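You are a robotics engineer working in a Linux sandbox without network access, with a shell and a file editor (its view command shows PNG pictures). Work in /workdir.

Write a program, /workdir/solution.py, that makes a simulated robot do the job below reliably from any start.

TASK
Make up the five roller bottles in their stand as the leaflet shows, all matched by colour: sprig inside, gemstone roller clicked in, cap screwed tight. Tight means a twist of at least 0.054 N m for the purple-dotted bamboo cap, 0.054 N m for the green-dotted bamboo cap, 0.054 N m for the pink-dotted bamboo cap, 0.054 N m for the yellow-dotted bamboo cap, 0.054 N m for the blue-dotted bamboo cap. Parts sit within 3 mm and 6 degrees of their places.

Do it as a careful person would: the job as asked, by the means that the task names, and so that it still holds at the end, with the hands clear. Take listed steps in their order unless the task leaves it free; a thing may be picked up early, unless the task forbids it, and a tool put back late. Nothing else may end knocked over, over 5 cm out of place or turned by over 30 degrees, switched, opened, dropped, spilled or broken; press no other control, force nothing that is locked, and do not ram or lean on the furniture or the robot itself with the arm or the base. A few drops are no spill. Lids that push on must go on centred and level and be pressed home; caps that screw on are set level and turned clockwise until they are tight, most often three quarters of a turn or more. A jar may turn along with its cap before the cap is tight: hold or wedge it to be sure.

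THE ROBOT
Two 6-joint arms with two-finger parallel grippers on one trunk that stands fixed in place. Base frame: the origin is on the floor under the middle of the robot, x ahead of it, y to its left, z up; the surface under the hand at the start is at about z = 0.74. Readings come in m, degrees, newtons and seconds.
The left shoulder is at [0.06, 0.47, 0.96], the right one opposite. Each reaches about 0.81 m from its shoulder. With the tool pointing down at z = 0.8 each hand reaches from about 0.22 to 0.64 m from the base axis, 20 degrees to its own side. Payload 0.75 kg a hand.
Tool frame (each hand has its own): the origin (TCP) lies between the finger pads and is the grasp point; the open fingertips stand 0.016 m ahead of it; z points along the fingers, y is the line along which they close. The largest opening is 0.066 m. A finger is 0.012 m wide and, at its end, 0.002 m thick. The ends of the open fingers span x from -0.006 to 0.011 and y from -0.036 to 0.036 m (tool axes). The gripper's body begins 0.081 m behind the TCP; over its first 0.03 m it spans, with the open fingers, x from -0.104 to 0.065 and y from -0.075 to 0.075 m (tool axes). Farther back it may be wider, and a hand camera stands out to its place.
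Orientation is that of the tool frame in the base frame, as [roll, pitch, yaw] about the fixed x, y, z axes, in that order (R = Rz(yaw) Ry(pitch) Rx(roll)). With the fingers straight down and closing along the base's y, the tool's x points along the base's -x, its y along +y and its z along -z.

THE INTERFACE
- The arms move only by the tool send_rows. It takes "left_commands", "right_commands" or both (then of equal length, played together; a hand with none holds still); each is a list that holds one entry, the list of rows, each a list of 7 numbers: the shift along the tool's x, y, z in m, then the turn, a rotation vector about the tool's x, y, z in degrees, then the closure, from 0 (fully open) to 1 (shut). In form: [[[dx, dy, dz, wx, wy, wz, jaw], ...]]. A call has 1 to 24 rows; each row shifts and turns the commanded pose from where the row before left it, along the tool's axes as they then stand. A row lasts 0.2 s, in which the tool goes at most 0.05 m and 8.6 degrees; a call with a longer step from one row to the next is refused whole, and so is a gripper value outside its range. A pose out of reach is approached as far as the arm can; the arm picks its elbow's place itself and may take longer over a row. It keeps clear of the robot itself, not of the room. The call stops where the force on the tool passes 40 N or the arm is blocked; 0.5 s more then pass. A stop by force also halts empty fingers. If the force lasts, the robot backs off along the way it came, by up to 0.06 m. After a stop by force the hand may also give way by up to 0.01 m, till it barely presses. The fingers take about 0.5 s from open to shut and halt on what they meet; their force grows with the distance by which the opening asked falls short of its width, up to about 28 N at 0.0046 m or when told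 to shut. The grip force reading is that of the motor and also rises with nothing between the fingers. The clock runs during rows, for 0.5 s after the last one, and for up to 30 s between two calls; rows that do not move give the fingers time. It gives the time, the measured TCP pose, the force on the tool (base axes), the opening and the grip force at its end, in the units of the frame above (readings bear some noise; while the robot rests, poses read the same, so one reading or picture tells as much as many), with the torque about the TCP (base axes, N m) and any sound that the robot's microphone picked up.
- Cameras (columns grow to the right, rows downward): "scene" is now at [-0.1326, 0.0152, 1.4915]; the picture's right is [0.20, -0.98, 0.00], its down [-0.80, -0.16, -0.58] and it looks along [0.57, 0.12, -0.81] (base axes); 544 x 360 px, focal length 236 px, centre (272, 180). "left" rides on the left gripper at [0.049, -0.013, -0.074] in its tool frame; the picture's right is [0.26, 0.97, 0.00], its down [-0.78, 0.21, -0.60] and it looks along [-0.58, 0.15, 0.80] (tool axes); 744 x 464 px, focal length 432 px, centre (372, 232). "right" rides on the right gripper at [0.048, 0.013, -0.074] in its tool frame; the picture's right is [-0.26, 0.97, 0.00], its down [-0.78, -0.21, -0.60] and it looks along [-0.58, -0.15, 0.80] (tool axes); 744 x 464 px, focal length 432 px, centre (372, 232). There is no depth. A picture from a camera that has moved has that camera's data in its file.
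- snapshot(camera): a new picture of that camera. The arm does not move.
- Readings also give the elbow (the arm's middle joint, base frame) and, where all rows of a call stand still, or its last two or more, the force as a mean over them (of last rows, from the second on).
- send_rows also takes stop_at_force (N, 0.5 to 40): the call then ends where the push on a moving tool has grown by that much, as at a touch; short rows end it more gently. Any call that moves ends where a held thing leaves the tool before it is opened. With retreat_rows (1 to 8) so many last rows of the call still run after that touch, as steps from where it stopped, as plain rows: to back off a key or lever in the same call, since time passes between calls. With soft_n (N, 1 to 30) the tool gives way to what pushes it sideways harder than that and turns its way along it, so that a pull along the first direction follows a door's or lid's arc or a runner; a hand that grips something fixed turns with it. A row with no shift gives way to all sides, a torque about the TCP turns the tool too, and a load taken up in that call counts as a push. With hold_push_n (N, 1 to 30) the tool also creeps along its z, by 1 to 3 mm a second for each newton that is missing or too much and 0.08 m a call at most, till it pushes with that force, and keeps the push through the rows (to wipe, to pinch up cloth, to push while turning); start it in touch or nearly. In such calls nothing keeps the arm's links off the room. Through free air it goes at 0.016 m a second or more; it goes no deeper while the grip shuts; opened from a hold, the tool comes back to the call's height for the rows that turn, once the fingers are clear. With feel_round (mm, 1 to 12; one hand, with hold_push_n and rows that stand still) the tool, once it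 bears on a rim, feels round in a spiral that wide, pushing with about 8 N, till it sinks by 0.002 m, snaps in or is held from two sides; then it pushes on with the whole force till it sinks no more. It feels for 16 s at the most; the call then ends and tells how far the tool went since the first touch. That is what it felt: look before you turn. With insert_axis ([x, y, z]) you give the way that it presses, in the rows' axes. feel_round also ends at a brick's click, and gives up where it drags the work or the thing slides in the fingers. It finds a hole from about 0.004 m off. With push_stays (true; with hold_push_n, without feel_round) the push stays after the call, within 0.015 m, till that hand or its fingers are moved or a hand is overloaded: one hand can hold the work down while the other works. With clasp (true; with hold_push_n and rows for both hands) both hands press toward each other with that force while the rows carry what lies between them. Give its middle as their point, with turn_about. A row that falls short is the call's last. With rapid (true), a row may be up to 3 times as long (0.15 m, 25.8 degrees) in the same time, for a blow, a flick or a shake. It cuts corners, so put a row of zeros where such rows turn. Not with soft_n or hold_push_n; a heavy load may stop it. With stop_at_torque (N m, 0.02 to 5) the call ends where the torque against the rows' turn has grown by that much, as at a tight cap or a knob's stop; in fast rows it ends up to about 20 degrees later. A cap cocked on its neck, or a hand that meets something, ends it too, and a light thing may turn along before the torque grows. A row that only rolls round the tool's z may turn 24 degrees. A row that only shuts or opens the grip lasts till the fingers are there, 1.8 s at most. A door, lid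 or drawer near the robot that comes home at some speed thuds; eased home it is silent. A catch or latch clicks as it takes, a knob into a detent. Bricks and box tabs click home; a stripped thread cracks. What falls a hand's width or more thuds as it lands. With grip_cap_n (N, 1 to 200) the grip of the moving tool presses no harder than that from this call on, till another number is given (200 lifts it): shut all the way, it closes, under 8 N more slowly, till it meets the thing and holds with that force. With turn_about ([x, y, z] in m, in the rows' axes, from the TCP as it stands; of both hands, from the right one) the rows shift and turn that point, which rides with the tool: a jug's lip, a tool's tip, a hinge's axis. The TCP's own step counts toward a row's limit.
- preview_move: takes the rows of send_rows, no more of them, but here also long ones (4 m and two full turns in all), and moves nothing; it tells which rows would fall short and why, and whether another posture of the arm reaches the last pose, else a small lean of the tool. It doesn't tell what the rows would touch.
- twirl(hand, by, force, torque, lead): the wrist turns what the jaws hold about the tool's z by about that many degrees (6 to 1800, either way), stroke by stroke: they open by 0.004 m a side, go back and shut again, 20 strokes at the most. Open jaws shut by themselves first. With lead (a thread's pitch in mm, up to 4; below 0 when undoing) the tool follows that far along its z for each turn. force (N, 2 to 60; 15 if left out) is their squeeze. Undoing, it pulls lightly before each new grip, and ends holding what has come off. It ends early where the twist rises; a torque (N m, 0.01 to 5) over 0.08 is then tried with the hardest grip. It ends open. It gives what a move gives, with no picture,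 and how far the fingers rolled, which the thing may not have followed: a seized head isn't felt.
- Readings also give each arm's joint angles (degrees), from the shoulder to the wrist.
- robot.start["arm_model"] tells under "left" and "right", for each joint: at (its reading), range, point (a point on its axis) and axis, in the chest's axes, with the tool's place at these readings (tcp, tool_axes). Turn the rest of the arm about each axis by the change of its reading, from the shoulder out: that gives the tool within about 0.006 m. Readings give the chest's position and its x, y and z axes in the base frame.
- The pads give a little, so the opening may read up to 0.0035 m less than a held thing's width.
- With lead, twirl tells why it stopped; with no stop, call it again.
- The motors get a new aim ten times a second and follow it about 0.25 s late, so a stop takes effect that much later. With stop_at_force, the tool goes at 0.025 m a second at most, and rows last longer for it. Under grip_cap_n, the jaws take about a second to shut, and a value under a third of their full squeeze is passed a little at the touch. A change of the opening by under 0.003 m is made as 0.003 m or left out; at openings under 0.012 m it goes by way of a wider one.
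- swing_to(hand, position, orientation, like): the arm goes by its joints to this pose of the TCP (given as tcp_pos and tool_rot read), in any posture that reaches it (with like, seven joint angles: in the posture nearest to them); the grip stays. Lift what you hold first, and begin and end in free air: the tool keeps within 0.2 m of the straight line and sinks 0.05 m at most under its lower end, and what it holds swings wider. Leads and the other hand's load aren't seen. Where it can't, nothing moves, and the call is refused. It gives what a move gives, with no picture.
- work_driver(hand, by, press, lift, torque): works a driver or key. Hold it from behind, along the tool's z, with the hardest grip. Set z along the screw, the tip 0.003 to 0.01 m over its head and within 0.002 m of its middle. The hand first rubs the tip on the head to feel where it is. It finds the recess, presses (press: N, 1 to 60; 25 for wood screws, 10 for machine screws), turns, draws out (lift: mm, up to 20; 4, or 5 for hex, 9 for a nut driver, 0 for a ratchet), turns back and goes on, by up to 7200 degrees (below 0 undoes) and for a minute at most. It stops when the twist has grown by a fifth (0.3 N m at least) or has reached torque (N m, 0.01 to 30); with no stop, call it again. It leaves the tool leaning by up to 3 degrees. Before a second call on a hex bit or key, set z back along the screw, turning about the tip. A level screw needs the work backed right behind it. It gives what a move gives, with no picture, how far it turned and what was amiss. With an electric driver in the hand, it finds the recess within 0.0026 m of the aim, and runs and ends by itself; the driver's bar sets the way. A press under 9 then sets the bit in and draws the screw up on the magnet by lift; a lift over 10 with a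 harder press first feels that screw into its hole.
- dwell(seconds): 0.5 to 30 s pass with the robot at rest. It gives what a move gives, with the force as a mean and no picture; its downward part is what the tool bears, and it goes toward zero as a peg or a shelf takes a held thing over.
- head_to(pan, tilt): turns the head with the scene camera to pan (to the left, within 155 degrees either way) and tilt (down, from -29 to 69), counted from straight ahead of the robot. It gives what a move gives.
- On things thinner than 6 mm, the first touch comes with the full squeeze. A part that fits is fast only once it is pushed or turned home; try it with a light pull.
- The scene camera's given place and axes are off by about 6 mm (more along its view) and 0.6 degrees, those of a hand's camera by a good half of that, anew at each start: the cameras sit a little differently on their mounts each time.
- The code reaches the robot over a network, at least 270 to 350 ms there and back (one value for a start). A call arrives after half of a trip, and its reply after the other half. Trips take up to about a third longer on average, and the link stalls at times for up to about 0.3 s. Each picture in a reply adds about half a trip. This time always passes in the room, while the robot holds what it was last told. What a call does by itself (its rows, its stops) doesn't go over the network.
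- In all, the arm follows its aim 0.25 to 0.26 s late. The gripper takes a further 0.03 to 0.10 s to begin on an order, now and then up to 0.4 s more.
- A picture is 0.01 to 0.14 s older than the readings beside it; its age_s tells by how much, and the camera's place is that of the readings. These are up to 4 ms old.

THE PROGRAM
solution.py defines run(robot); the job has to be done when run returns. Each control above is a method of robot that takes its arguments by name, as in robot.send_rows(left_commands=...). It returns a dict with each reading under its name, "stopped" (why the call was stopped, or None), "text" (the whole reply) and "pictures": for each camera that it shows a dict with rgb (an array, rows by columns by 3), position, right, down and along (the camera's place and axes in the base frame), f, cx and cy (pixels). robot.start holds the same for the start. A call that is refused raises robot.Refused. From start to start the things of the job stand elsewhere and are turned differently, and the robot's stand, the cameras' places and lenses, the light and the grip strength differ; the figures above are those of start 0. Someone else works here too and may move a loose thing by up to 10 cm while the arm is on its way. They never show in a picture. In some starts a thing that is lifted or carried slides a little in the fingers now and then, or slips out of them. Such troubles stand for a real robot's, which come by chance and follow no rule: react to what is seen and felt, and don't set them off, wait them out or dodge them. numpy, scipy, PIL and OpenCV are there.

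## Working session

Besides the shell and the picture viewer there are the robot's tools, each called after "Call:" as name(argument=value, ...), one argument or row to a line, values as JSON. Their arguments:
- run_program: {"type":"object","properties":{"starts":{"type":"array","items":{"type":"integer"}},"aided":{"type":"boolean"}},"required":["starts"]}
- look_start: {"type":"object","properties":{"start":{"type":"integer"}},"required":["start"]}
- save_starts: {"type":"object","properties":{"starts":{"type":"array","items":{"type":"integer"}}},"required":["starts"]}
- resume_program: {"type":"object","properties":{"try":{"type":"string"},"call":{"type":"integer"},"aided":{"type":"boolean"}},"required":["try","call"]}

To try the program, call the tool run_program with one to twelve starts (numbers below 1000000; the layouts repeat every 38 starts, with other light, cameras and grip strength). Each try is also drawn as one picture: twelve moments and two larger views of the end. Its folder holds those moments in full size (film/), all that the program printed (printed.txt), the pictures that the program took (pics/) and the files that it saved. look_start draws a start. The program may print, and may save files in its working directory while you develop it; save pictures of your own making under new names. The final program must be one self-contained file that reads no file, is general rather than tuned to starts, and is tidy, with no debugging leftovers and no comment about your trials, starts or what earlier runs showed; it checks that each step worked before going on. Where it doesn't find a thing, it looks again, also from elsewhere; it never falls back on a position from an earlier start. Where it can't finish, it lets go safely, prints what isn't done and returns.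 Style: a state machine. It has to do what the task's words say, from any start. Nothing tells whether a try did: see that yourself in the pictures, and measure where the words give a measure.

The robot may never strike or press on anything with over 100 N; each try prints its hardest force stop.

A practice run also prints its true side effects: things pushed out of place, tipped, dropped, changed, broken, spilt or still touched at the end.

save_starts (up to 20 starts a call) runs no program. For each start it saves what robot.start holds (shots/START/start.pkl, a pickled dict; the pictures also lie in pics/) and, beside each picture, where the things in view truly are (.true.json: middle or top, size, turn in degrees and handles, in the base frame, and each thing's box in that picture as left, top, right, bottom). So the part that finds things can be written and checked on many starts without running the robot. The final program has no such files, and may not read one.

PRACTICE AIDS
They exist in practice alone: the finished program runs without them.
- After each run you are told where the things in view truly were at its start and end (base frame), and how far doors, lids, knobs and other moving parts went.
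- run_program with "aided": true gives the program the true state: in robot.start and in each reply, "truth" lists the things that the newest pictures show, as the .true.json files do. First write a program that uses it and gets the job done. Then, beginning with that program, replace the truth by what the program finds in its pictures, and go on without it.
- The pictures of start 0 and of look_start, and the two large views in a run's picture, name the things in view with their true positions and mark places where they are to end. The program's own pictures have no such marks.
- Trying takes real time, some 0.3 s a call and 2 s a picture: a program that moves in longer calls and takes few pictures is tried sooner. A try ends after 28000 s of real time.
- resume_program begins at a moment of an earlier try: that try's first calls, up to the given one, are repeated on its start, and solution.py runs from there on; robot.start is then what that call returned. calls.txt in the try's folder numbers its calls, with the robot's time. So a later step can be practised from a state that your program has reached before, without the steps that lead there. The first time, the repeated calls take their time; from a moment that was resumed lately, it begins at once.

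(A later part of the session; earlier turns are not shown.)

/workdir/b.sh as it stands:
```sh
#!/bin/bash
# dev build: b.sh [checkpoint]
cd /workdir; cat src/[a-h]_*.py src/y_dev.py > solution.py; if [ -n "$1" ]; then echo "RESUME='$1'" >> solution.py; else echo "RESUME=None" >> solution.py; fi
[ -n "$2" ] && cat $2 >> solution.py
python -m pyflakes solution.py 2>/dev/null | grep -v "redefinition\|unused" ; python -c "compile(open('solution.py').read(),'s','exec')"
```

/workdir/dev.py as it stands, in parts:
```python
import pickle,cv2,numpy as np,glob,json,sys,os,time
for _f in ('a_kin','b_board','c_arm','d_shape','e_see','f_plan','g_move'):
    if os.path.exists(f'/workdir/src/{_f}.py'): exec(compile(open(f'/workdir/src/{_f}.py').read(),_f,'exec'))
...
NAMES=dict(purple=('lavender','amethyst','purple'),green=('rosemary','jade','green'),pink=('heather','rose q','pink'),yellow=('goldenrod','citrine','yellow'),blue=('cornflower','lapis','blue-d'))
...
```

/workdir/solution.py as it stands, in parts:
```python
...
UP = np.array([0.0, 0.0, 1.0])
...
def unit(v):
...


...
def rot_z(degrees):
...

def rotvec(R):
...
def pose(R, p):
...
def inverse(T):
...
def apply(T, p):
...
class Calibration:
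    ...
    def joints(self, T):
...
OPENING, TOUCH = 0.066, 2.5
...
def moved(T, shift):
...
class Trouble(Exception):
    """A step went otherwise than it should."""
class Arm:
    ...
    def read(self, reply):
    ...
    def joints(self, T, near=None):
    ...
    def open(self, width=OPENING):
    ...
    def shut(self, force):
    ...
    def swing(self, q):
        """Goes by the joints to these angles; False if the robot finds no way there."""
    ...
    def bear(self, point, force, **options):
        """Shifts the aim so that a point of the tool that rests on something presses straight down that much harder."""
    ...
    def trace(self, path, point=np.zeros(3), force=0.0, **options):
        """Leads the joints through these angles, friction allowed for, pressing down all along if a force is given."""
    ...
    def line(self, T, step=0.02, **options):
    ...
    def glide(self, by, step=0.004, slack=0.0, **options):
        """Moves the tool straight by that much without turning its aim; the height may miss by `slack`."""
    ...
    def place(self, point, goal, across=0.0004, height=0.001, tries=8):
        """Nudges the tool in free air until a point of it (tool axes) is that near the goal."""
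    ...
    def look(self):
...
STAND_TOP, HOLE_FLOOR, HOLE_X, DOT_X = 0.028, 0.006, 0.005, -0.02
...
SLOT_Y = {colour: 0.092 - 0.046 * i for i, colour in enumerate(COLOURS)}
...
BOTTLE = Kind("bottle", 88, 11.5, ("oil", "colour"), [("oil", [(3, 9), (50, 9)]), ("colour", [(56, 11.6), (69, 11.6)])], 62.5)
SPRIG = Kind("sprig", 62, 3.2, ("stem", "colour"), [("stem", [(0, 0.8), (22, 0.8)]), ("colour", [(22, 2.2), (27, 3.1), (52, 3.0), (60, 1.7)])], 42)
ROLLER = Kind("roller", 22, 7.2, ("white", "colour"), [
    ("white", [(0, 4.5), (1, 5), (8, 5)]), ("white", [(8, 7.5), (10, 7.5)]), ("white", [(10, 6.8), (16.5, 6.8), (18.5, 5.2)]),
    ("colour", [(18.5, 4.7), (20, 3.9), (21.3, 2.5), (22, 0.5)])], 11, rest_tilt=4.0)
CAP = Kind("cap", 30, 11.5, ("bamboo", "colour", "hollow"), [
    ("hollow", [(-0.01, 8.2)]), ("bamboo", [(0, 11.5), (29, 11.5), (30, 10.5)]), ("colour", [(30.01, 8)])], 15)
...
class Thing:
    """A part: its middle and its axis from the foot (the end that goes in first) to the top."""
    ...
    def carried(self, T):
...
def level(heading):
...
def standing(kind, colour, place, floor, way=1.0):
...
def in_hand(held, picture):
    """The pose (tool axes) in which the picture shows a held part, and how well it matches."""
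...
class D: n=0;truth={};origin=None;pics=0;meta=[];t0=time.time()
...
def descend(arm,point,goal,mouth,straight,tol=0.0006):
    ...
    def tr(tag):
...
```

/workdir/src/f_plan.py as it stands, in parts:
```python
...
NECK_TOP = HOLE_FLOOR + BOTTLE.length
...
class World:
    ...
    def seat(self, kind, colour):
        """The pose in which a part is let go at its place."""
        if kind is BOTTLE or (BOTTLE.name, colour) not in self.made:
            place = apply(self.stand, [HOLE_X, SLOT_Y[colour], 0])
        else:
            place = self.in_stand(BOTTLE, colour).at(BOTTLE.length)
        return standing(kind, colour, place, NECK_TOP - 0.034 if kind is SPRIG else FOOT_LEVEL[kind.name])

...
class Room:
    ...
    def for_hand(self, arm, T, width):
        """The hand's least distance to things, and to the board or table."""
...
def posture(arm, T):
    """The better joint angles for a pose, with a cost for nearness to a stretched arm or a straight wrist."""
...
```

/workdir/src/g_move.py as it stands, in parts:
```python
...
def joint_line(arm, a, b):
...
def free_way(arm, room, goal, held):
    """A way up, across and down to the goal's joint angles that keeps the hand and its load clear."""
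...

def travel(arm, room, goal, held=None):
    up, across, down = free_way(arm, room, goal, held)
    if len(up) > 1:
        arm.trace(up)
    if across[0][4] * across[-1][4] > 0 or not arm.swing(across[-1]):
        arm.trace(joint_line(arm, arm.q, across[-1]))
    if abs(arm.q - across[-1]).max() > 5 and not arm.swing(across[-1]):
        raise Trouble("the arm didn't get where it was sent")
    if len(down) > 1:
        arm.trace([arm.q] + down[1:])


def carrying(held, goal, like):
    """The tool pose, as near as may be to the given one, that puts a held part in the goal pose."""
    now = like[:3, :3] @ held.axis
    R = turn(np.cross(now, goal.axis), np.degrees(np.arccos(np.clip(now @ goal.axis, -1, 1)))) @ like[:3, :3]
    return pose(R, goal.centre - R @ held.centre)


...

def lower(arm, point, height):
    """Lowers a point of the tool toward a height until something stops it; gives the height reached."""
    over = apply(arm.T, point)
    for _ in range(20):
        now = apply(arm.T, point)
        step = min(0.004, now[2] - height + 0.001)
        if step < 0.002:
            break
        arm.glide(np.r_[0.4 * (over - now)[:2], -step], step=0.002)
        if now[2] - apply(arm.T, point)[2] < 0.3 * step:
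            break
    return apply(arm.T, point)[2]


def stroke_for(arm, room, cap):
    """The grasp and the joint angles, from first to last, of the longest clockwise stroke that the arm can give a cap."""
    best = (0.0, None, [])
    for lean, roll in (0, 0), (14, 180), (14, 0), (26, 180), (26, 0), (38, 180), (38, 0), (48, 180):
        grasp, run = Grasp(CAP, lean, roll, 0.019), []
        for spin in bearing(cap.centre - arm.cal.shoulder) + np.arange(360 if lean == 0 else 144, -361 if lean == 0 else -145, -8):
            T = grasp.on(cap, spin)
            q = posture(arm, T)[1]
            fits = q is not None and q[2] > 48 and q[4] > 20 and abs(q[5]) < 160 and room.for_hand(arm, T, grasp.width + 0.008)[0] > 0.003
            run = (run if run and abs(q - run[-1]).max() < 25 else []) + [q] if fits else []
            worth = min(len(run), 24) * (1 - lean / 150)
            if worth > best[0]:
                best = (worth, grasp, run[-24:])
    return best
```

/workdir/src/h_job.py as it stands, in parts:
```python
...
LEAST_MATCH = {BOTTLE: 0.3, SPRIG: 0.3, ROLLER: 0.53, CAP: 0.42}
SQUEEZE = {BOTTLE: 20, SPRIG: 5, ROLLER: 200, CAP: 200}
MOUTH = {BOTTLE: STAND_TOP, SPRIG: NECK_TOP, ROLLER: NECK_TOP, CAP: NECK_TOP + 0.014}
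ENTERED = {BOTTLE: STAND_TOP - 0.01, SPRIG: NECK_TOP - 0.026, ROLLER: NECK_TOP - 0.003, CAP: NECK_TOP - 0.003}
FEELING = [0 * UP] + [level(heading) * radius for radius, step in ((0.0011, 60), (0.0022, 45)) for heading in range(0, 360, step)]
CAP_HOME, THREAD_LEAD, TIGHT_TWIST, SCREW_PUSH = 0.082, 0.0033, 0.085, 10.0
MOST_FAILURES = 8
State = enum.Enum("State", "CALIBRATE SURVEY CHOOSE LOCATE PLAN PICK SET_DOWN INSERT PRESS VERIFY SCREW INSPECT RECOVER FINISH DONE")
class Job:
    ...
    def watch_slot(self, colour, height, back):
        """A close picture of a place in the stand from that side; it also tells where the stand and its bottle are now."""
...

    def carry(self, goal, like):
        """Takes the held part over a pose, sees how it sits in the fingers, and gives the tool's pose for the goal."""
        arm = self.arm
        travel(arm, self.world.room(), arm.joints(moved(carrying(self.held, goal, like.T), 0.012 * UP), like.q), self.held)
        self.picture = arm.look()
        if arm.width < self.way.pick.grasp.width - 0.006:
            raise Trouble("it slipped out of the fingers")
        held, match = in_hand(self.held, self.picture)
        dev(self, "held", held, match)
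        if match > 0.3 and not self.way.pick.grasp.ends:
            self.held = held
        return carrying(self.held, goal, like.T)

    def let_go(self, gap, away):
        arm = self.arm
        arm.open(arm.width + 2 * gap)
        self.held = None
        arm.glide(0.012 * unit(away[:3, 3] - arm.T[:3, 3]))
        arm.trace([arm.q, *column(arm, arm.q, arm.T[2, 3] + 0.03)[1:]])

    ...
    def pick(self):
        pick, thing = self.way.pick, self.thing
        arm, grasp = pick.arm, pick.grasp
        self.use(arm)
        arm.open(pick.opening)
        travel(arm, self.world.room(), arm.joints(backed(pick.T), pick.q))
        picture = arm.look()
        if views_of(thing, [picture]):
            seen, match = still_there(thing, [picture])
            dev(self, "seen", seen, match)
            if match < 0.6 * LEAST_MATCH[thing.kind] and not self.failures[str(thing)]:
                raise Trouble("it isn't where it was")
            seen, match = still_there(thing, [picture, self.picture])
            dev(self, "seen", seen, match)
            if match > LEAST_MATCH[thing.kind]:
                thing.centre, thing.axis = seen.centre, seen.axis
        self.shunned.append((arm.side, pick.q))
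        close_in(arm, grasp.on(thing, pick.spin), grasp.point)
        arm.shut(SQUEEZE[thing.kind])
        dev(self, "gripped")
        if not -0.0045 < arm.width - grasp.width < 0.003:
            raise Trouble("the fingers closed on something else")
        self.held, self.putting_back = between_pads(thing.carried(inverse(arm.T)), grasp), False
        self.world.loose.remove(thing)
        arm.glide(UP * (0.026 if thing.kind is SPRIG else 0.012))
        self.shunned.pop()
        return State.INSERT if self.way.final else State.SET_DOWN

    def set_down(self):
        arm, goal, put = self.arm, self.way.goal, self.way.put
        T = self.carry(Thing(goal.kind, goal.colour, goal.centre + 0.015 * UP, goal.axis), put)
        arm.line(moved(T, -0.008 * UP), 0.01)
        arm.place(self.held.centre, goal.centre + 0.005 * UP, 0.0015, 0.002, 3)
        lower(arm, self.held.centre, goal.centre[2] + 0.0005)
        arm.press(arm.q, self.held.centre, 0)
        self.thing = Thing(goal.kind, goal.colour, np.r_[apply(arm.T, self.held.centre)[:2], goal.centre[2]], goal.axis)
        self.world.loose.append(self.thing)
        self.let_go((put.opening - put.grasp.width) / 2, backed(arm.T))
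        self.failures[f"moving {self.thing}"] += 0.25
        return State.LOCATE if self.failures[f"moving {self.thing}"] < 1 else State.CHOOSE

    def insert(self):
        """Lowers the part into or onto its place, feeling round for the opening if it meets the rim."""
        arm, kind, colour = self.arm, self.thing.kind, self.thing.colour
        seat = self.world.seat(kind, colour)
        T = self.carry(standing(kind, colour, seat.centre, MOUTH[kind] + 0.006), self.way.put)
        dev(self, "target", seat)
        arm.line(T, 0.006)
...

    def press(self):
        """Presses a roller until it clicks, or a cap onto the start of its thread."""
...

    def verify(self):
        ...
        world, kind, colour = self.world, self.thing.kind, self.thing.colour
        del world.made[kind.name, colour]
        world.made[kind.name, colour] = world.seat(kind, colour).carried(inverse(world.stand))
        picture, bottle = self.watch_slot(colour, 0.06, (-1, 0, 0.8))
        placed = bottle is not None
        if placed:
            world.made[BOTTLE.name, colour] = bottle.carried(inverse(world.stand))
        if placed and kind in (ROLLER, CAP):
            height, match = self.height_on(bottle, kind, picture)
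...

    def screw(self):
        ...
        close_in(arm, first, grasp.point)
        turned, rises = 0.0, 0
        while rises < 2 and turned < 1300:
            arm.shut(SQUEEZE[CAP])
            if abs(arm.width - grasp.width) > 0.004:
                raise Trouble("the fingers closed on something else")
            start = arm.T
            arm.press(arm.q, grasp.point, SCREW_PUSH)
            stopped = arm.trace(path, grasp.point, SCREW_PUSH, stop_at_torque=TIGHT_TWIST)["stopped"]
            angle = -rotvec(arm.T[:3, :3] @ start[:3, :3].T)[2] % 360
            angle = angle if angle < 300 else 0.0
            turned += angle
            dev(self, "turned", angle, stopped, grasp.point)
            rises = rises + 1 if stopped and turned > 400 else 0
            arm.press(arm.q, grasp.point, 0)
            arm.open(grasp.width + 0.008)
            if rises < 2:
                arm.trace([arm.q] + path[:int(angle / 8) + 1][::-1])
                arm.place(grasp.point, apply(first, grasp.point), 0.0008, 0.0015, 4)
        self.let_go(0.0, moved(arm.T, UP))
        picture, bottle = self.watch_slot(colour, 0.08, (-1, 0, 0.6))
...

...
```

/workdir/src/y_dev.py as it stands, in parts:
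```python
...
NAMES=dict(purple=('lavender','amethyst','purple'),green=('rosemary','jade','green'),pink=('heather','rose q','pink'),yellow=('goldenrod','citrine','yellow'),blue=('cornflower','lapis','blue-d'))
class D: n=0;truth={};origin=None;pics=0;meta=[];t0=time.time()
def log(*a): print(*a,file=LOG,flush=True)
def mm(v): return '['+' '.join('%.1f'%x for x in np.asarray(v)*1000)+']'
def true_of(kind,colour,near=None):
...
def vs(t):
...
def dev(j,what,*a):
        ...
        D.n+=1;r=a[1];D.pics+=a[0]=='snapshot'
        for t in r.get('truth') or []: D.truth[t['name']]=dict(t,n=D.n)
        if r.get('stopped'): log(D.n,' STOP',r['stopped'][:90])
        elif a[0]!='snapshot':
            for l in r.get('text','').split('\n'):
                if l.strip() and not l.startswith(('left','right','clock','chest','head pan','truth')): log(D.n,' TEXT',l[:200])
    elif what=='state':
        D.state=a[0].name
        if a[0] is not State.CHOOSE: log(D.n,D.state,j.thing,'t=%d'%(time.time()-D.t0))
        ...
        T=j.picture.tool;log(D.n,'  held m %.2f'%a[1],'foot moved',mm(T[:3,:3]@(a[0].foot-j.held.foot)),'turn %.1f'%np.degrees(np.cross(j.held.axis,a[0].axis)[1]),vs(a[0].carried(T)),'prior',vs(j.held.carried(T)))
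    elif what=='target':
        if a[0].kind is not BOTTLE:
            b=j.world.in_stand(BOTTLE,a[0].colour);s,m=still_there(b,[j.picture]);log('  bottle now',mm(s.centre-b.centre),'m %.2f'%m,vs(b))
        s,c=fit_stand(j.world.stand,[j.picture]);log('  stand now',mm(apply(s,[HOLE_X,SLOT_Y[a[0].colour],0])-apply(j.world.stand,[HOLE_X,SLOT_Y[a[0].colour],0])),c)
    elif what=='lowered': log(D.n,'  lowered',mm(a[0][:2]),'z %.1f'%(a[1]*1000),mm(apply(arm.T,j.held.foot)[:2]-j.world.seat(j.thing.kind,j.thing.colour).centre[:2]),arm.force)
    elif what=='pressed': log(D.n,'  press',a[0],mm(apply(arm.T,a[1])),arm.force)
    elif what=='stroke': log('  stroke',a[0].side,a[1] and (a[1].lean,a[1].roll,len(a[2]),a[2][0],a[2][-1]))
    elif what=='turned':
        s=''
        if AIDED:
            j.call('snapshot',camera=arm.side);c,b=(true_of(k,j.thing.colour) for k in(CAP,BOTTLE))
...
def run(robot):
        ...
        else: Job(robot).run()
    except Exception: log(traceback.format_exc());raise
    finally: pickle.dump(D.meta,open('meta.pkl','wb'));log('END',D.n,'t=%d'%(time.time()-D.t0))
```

```bash
cd /workdir && python - <<'E'
s=open('src/g_move.py').read()
old=s[s.index('def travel('):s.index('def carrying(')]
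new='''def travel(arm, room, goal, held=None):
    """Goes to the goal's joint angles; where the wrist has to pass through straight, it does so by the joints."""
    up, across, down = free_way(arm, room, goal, held)
    if len(up) > 1:
        arm.trace(up)
    if across[0][4] * across[-1][4] < 0:
        bend = np.array(across)[:, 4] * np.sign(across[0][4])
        before, after = across[max((bend > 12).sum() - 1, 0)], across[min((bend > -12).sum(), len(across) - 1)]
        arm.trace(joint_line(arm, arm.q, before))
        arm.swing(after)
    arm.trace(joint_line(arm, arm.q, across[-1]))
    if abs(arm.q - across[-1]).max() > 5 and not arm.swing(across[-1]):
        raise Trouble("the arm didn't get where it was sent")
    if len(down) > 1:
        arm.trace([arm.q] + down[1:])


'''
s=s.replace(old,new)
old=s[s.index('def lower('):s.index('def stroke_for(')]
new='''def descend(arm, point, goal, mouth, limit, aslant=False):
    """Lowers a point of the tool to a goal or till it bears with the limit force, steering it while it is above the mouth."""
    waits = 0
    for _ in range(40):
        now = apply(arm.T, point)
        miss, above = (goal - now) * [1, 1, 0], now[2] - mouth
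        dev(arm.rig, "descend", now - goal, above)
        if now[2] < goal[2] + 0.0008 or arm.force[2] > limit:
            break
        if arm.force[2] > TOUCH and not aslant:
            arm.bear(point, 3.0)
            continue
        if above > 0.0045:
            step = min(above - 0.003, 0.007)
        elif above > 0.0012 and np.linalg.norm(miss) > 0.0006 and waits < 5:
            step, waits = 0.0003, waits + 1
        else:
            step = 0.0015 if above > -0.002 else 0.003
        arm.glide(0.9 * miss * (above > 0.0005) - step * UP, slack=0.0005)
    return now[2]


'''
s=s.replace(old,new)
open('src/g_move.py','w').write(s)

s=open('src/h_job.py').read()
s=s.replace("SQUEEZE = {BOTTLE: 20,","SQUEEZE = {BOTTLE: 200,")
s=s.replace("CAP_HOME, THREAD_LEAD, TIGHT_TWIST, SCREW_PUSH = 0.082, 0.0033, 0.085, 10.0","CAP_HOME, THREAD_TURN, TIGHT_TWIST, SCREW_PUSH = 0.082, 500.0, 0.065, 11.0")
old=s[s.index('    def carry('):s.index('    def let_go(')]
new='''    def carry(self, goal, like):
        """Takes the held part over a pose, sees how it sits in the fingers, and gives the tool's pose for the goal."""
        arm = self.arm
        travel(arm, self.world.room(), arm.joints(moved(carrying(self.held, goal, like.T), 0.012 * UP), like.q), self.held)
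        self.picture = arm.look()
        if arm.width < self.way.pick.grasp.width - 0.006:
            raise Trouble("it slipped out of the fingers")
        held, match = in_hand(self.held, self.picture)
        dev(self, "held", held, match)
        if match > 0.3 and not self.way.pick.grasp.ends and held.kind in (ROLLER, CAP):
            self.held = held
        return carrying(self.held, goal, like.T)

'''
s=s.replace(old,new)
s=s.replace('''        arm.glide(UP * (0.026 if thing.kind is SPRIG else 0.012))
''','''        dev(self, "lifted")
        arm.glide(UP * (0.026 if thing.kind is SPRIG else 0.012))
        dev(self, "lifted")
''')
s=s.replace('''        arm.line(moved(T, -0.008 * UP), 0.01)
        arm.place(self.held.centre, goal.centre + 0.005 * UP, 0.0015, 0.002, 3)
        lower(arm, self.held.centre, goal.centre[2] + 0.0005)
''','''        arm.line(moved(T, -0.006 * UP), 0.01)
        descend(arm, self.held.centre, goal.centre - 0.001 * UP, goal.centre[2] + 0.004, TOUCH)
''')
old=s[s.index('    def insert('):s.index('    def press(')]
new='''    def entry(self, seat):
        """The pose in which a part comes to the mouth. A bottle finds its hole best leaning away from the arm."""
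        arm, kind = self.arm, seat.kind
        outward, room = unit((seat.centre - arm.cal.shoulder) * [1, 1, 0]), self.world.room()
        for tilt in (9, 6, 3, 0) if kind is BOTTLE else (0,):
            axis = unit(UP + outward * np.tan(np.radians(tilt)))
            foot = np.r_[seat.centre[:2], MOUTH[kind]] - outward * 0.0013 * (tilt > 0)
            entry = Thing(kind, seat.colour, foot + axis * kind.length / 2, axis)
            T = carrying(self.held, entry, self.way.put.T)
            q = posture(arm, moved(T, 0.024 * UP))[1]
            if q is not None and q[2] > 32 and room.for_hand(arm, moved(T, -0.005 * UP), arm.width)[0] > 0.003:
                break
        return entry

    def insert(self):
        """Lowers the part into or onto its place, trying round about if it meets the rim."""
        arm, kind, colour = self.arm, self.thing.kind, self.thing.colour
        seat = self.world.seat(kind, colour)
        entry = self.entry(seat)
        T = self.carry(entry.carried(moved(np.eye(4), 0.012 * UP)), self.way.put)
        dev(self, "target", seat, entry)
        for offset in FEELING[kind]:
            arm.line(moved(T, offset), 0.006)
            over = np.r_[entry.foot[:2], 0] + offset
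            if kind is BOTTLE:
                height = descend(arm, self.held.foot, over + (STAND_TOP - 0.005) * UP, STAND_TOP, 5.5, entry.axis[2] < 0.9999)
            elif kind is SPRIG:
                height = descend(arm, self.held.foot, over + seat.foot[2] * UP, seat.foot[2] + 0.002, TOUCH)
            else:
                height = descend(arm, self.held.foot, over + (seat.foot[2] - 0.001) * UP, MOUTH[kind], 5.5)
            dev(self, "lowered", offset, height)
            if height < ENTERED[kind]:
                break
            arm.glide(entry.axis * (MOUTH[kind] + 0.012 - height))
        else:
            raise Trouble("it doesn't go in")
        if kind in (ROLLER, CAP):
            return State.PRESS
        if kind is BOTTLE:
            arm.line(carrying(self.held, standing(kind, colour, seat.centre, 0.016), arm.T), 0.004)
            height = descend(arm, self.held.foot, seat.foot, STAND_TOP, 6.5)
            dev(self, "lowered", offset, height)
            if height > HOLE_FLOOR + 0.008:
                raise Trouble("it doesn't go down")
        arm.press(arm.q, self.held.foot, 0)
        dev(self, "lifted")
        self.world.made[kind.name, colour] = seat.carried(inverse(self.world.stand))
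        self.let_go(0.003, moved(arm.T, UP))
        return State.VERIFY

'''
s=s.replace(old,new)
s=s.replace('''ENTERED = {BOTTLE: STAND_TOP - 0.01,''','''ENTERED = {BOTTLE: STAND_TOP - 0.003,''')
s=s.replace('''FEELING = [0 * UP] + [level(heading) * radius for radius, step in ((0.0011, 60), (0.0022, 45)) for heading in range(0, 360, step)]
''','''FEELING = {kind: [0 * UP] + [level(heading) * radius for radius in radii for heading in np.array([0, 180, 90, 270]) + 30000 * radius]
           for kind, radii in ((BOTTLE, [0.002]), (SPRIG, []), (ROLLER, [0.0012, 0.0024]), (CAP, [0.0012, 0.0024]))}
''')
s=s.replace('''        del world.made[kind.name, colour]
        world.made[kind.name, colour] = world.seat(kind, colour).carried(inverse(world.stand))
        picture, bottle = self.watch_slot(colour, 0.06, (-1, 0, 0.8))
        placed = bottle is not None
        if placed:
            world.made[BOTTLE.name, colour] = bottle.carried(inverse(world.stand))
''','''        picture, bottle = self.watch_slot(colour, 0.06, (-1, 0, 0.8))
        placed = bottle is not None
''')
old=s[s.index('        turned, rises = 0.0, 0'):s.index('        self.let_go(0.0, moved(arm.T, UP))')]
new='''        turned, rises = 0.0, 0
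        while rises < 2 and turned < 1300:
            arm.shut(SQUEEZE[CAP])
            if abs(arm.width - grasp.width) > 0.004:
                raise Trouble("the fingers closed on something else")
            start, push = arm.T, SCREW_PUSH + 2 * (turned > THREAD_TURN + 250)
            arm.press(arm.q, grasp.point, push)
            stopped = arm.trace(path, grasp.point, push, stop_at_torque=TIGHT_TWIST)["stopped"]
            angle = -rotvec(arm.T[:3, :3] @ start[:3, :3].T)[2] % 360
            angle = angle if angle < 300 else 0.0
            turned += max(angle, 20.0)
            dev(self, "turned", angle, stopped, grasp.point)
            rises += bool(stopped) and turned > THREAD_TURN
            arm.press(arm.q, grasp.point, 0)
            arm.open(grasp.width + 0.008)
            if rises < 2:
                arm.trace([arm.q] + path[:int(angle / 8) + 1][::-1])
                arm.place(grasp.point, apply(first, grasp.point), 0.0008, 0.0015, 4)
'''
s=s.replace(old,new)
open('src/h_job.py','w').write(s)

s=open('src/f_plan.py').read()
old=s[s.index('        if kind is BOTTLE or (BOTTLE.name'):s.index('        return standing(kind, colour, place, NECK_TOP')]
s=s.replace(old,'''        place = apply(self.stand, [HOLE_X, SLOT_Y[colour], 0])
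''')
open('src/f_plan.py','w').write(s)

s=open('src/y_dev.py').read()
s=s.replace('''        for t in r.get('truth') or []: D.truth[t['name']]=dict(t,n=D.n)
''','''        for t in r.get('truth') or []:
            o=D.truth.get(t['name'])
            if o and D.origin is not None and np.linalg.norm(np.array(o['centre'])-t['centre'])>0.003 and not (j.thing and j.thing.colour and t['name'].startswith(NAMES[j.thing.colour]) and (j.thing.kind.name if j.thing.kind is not ROLLER else 'ball') in t['name'] and D.state not in('LOCATE','PLAN','SURVEY')):
                log(D.n,' MOVED',t['name'],'since',o['n'],mm(np.array(o['centre'])-D.origin),'->',mm(np.array(t['centre'])-D.origin),t['tilt'])
            D.truth[t['name']]=dict(t,n=D.n)
        if D.n>BUDGET or time.time()-D.t0>TIME: raise SystemError('budget')
''')
s=s.replace("class D: n=0;","BUDGET,TIME=2600,6000\nclass D: state='';tr=[];n=0;")
old=s[s.index("    elif what=='target':"):s.index("    elif what=='pressed'")]
new='''    elif what=='target':
        t=D.truth.get('roller bottle stand');b=true_of(BOTTLE,a[0].colour)
        log('  entry tilt %.0f q3 %d'%(np.degrees(np.arccos(a[1].axis[2])),arm.q[2]),'seat err',mm((a[0].centre-b[0])[:2]) if b and a[0].kind is not BOTTLE else t and mm(a[0].centre[:2]-apply(pose(rot_z(t['yaw']+90),np.array(t['centre'])-D.origin),[HOLE_X,SLOT_Y[a[0].colour],0])[:2]));D.tr=[]
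    elif what=='descend': D.tr.append('%.1f/%.1f/%.0f'%(np.hypot(*a[0][:2])*1000,a[1]*1000,arm.force[2]))
    elif what=='lifted':
        if AIDED:
            p=arm.look();h,m=in_hand(j.held,p);T=p.tool
            log(D.n,'  lifted m %.2f'%m,'foot moved',mm(T[:3,:3]@(h.foot-j.held.foot)),'turn %.1f'%np.degrees(np.cross(j.held.axis,h.axis)[1]),'prior',vs(j.held.carried(T)),'w %.1f'%(arm.width*1000))
    elif what=='lowered': log(D.n,'  lowered',mm(a[0][:2]),'z %.1f'%(a[1]*1000),' '.join(D.tr));D.tr=[]
'''
s=s.replace(old,new)
s=s.replace("    except Exception: log(traceback.format_exc());raise\n","    except SystemError: log('BUDGET')\n    except Exception: log(traceback.format_exc());raise\n")
open('src/y_dev.py','w').write(s)
E
sed -i 's/^for _f in/def dev(*a): pass\nfor _f in/' dev.py; ./b.sh; grep -n "lower(" solution.py; free -m
```

```text
1543:                state = getattr(self, state.name.lower())()
1545:                print(f"{state.name.lower()} ({self.thing}): {trouble}")
               total        used        free      shared  buff/cache   available
Mem:            3984         326        3709          13         145        3657
Swap:              0           0           0
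```

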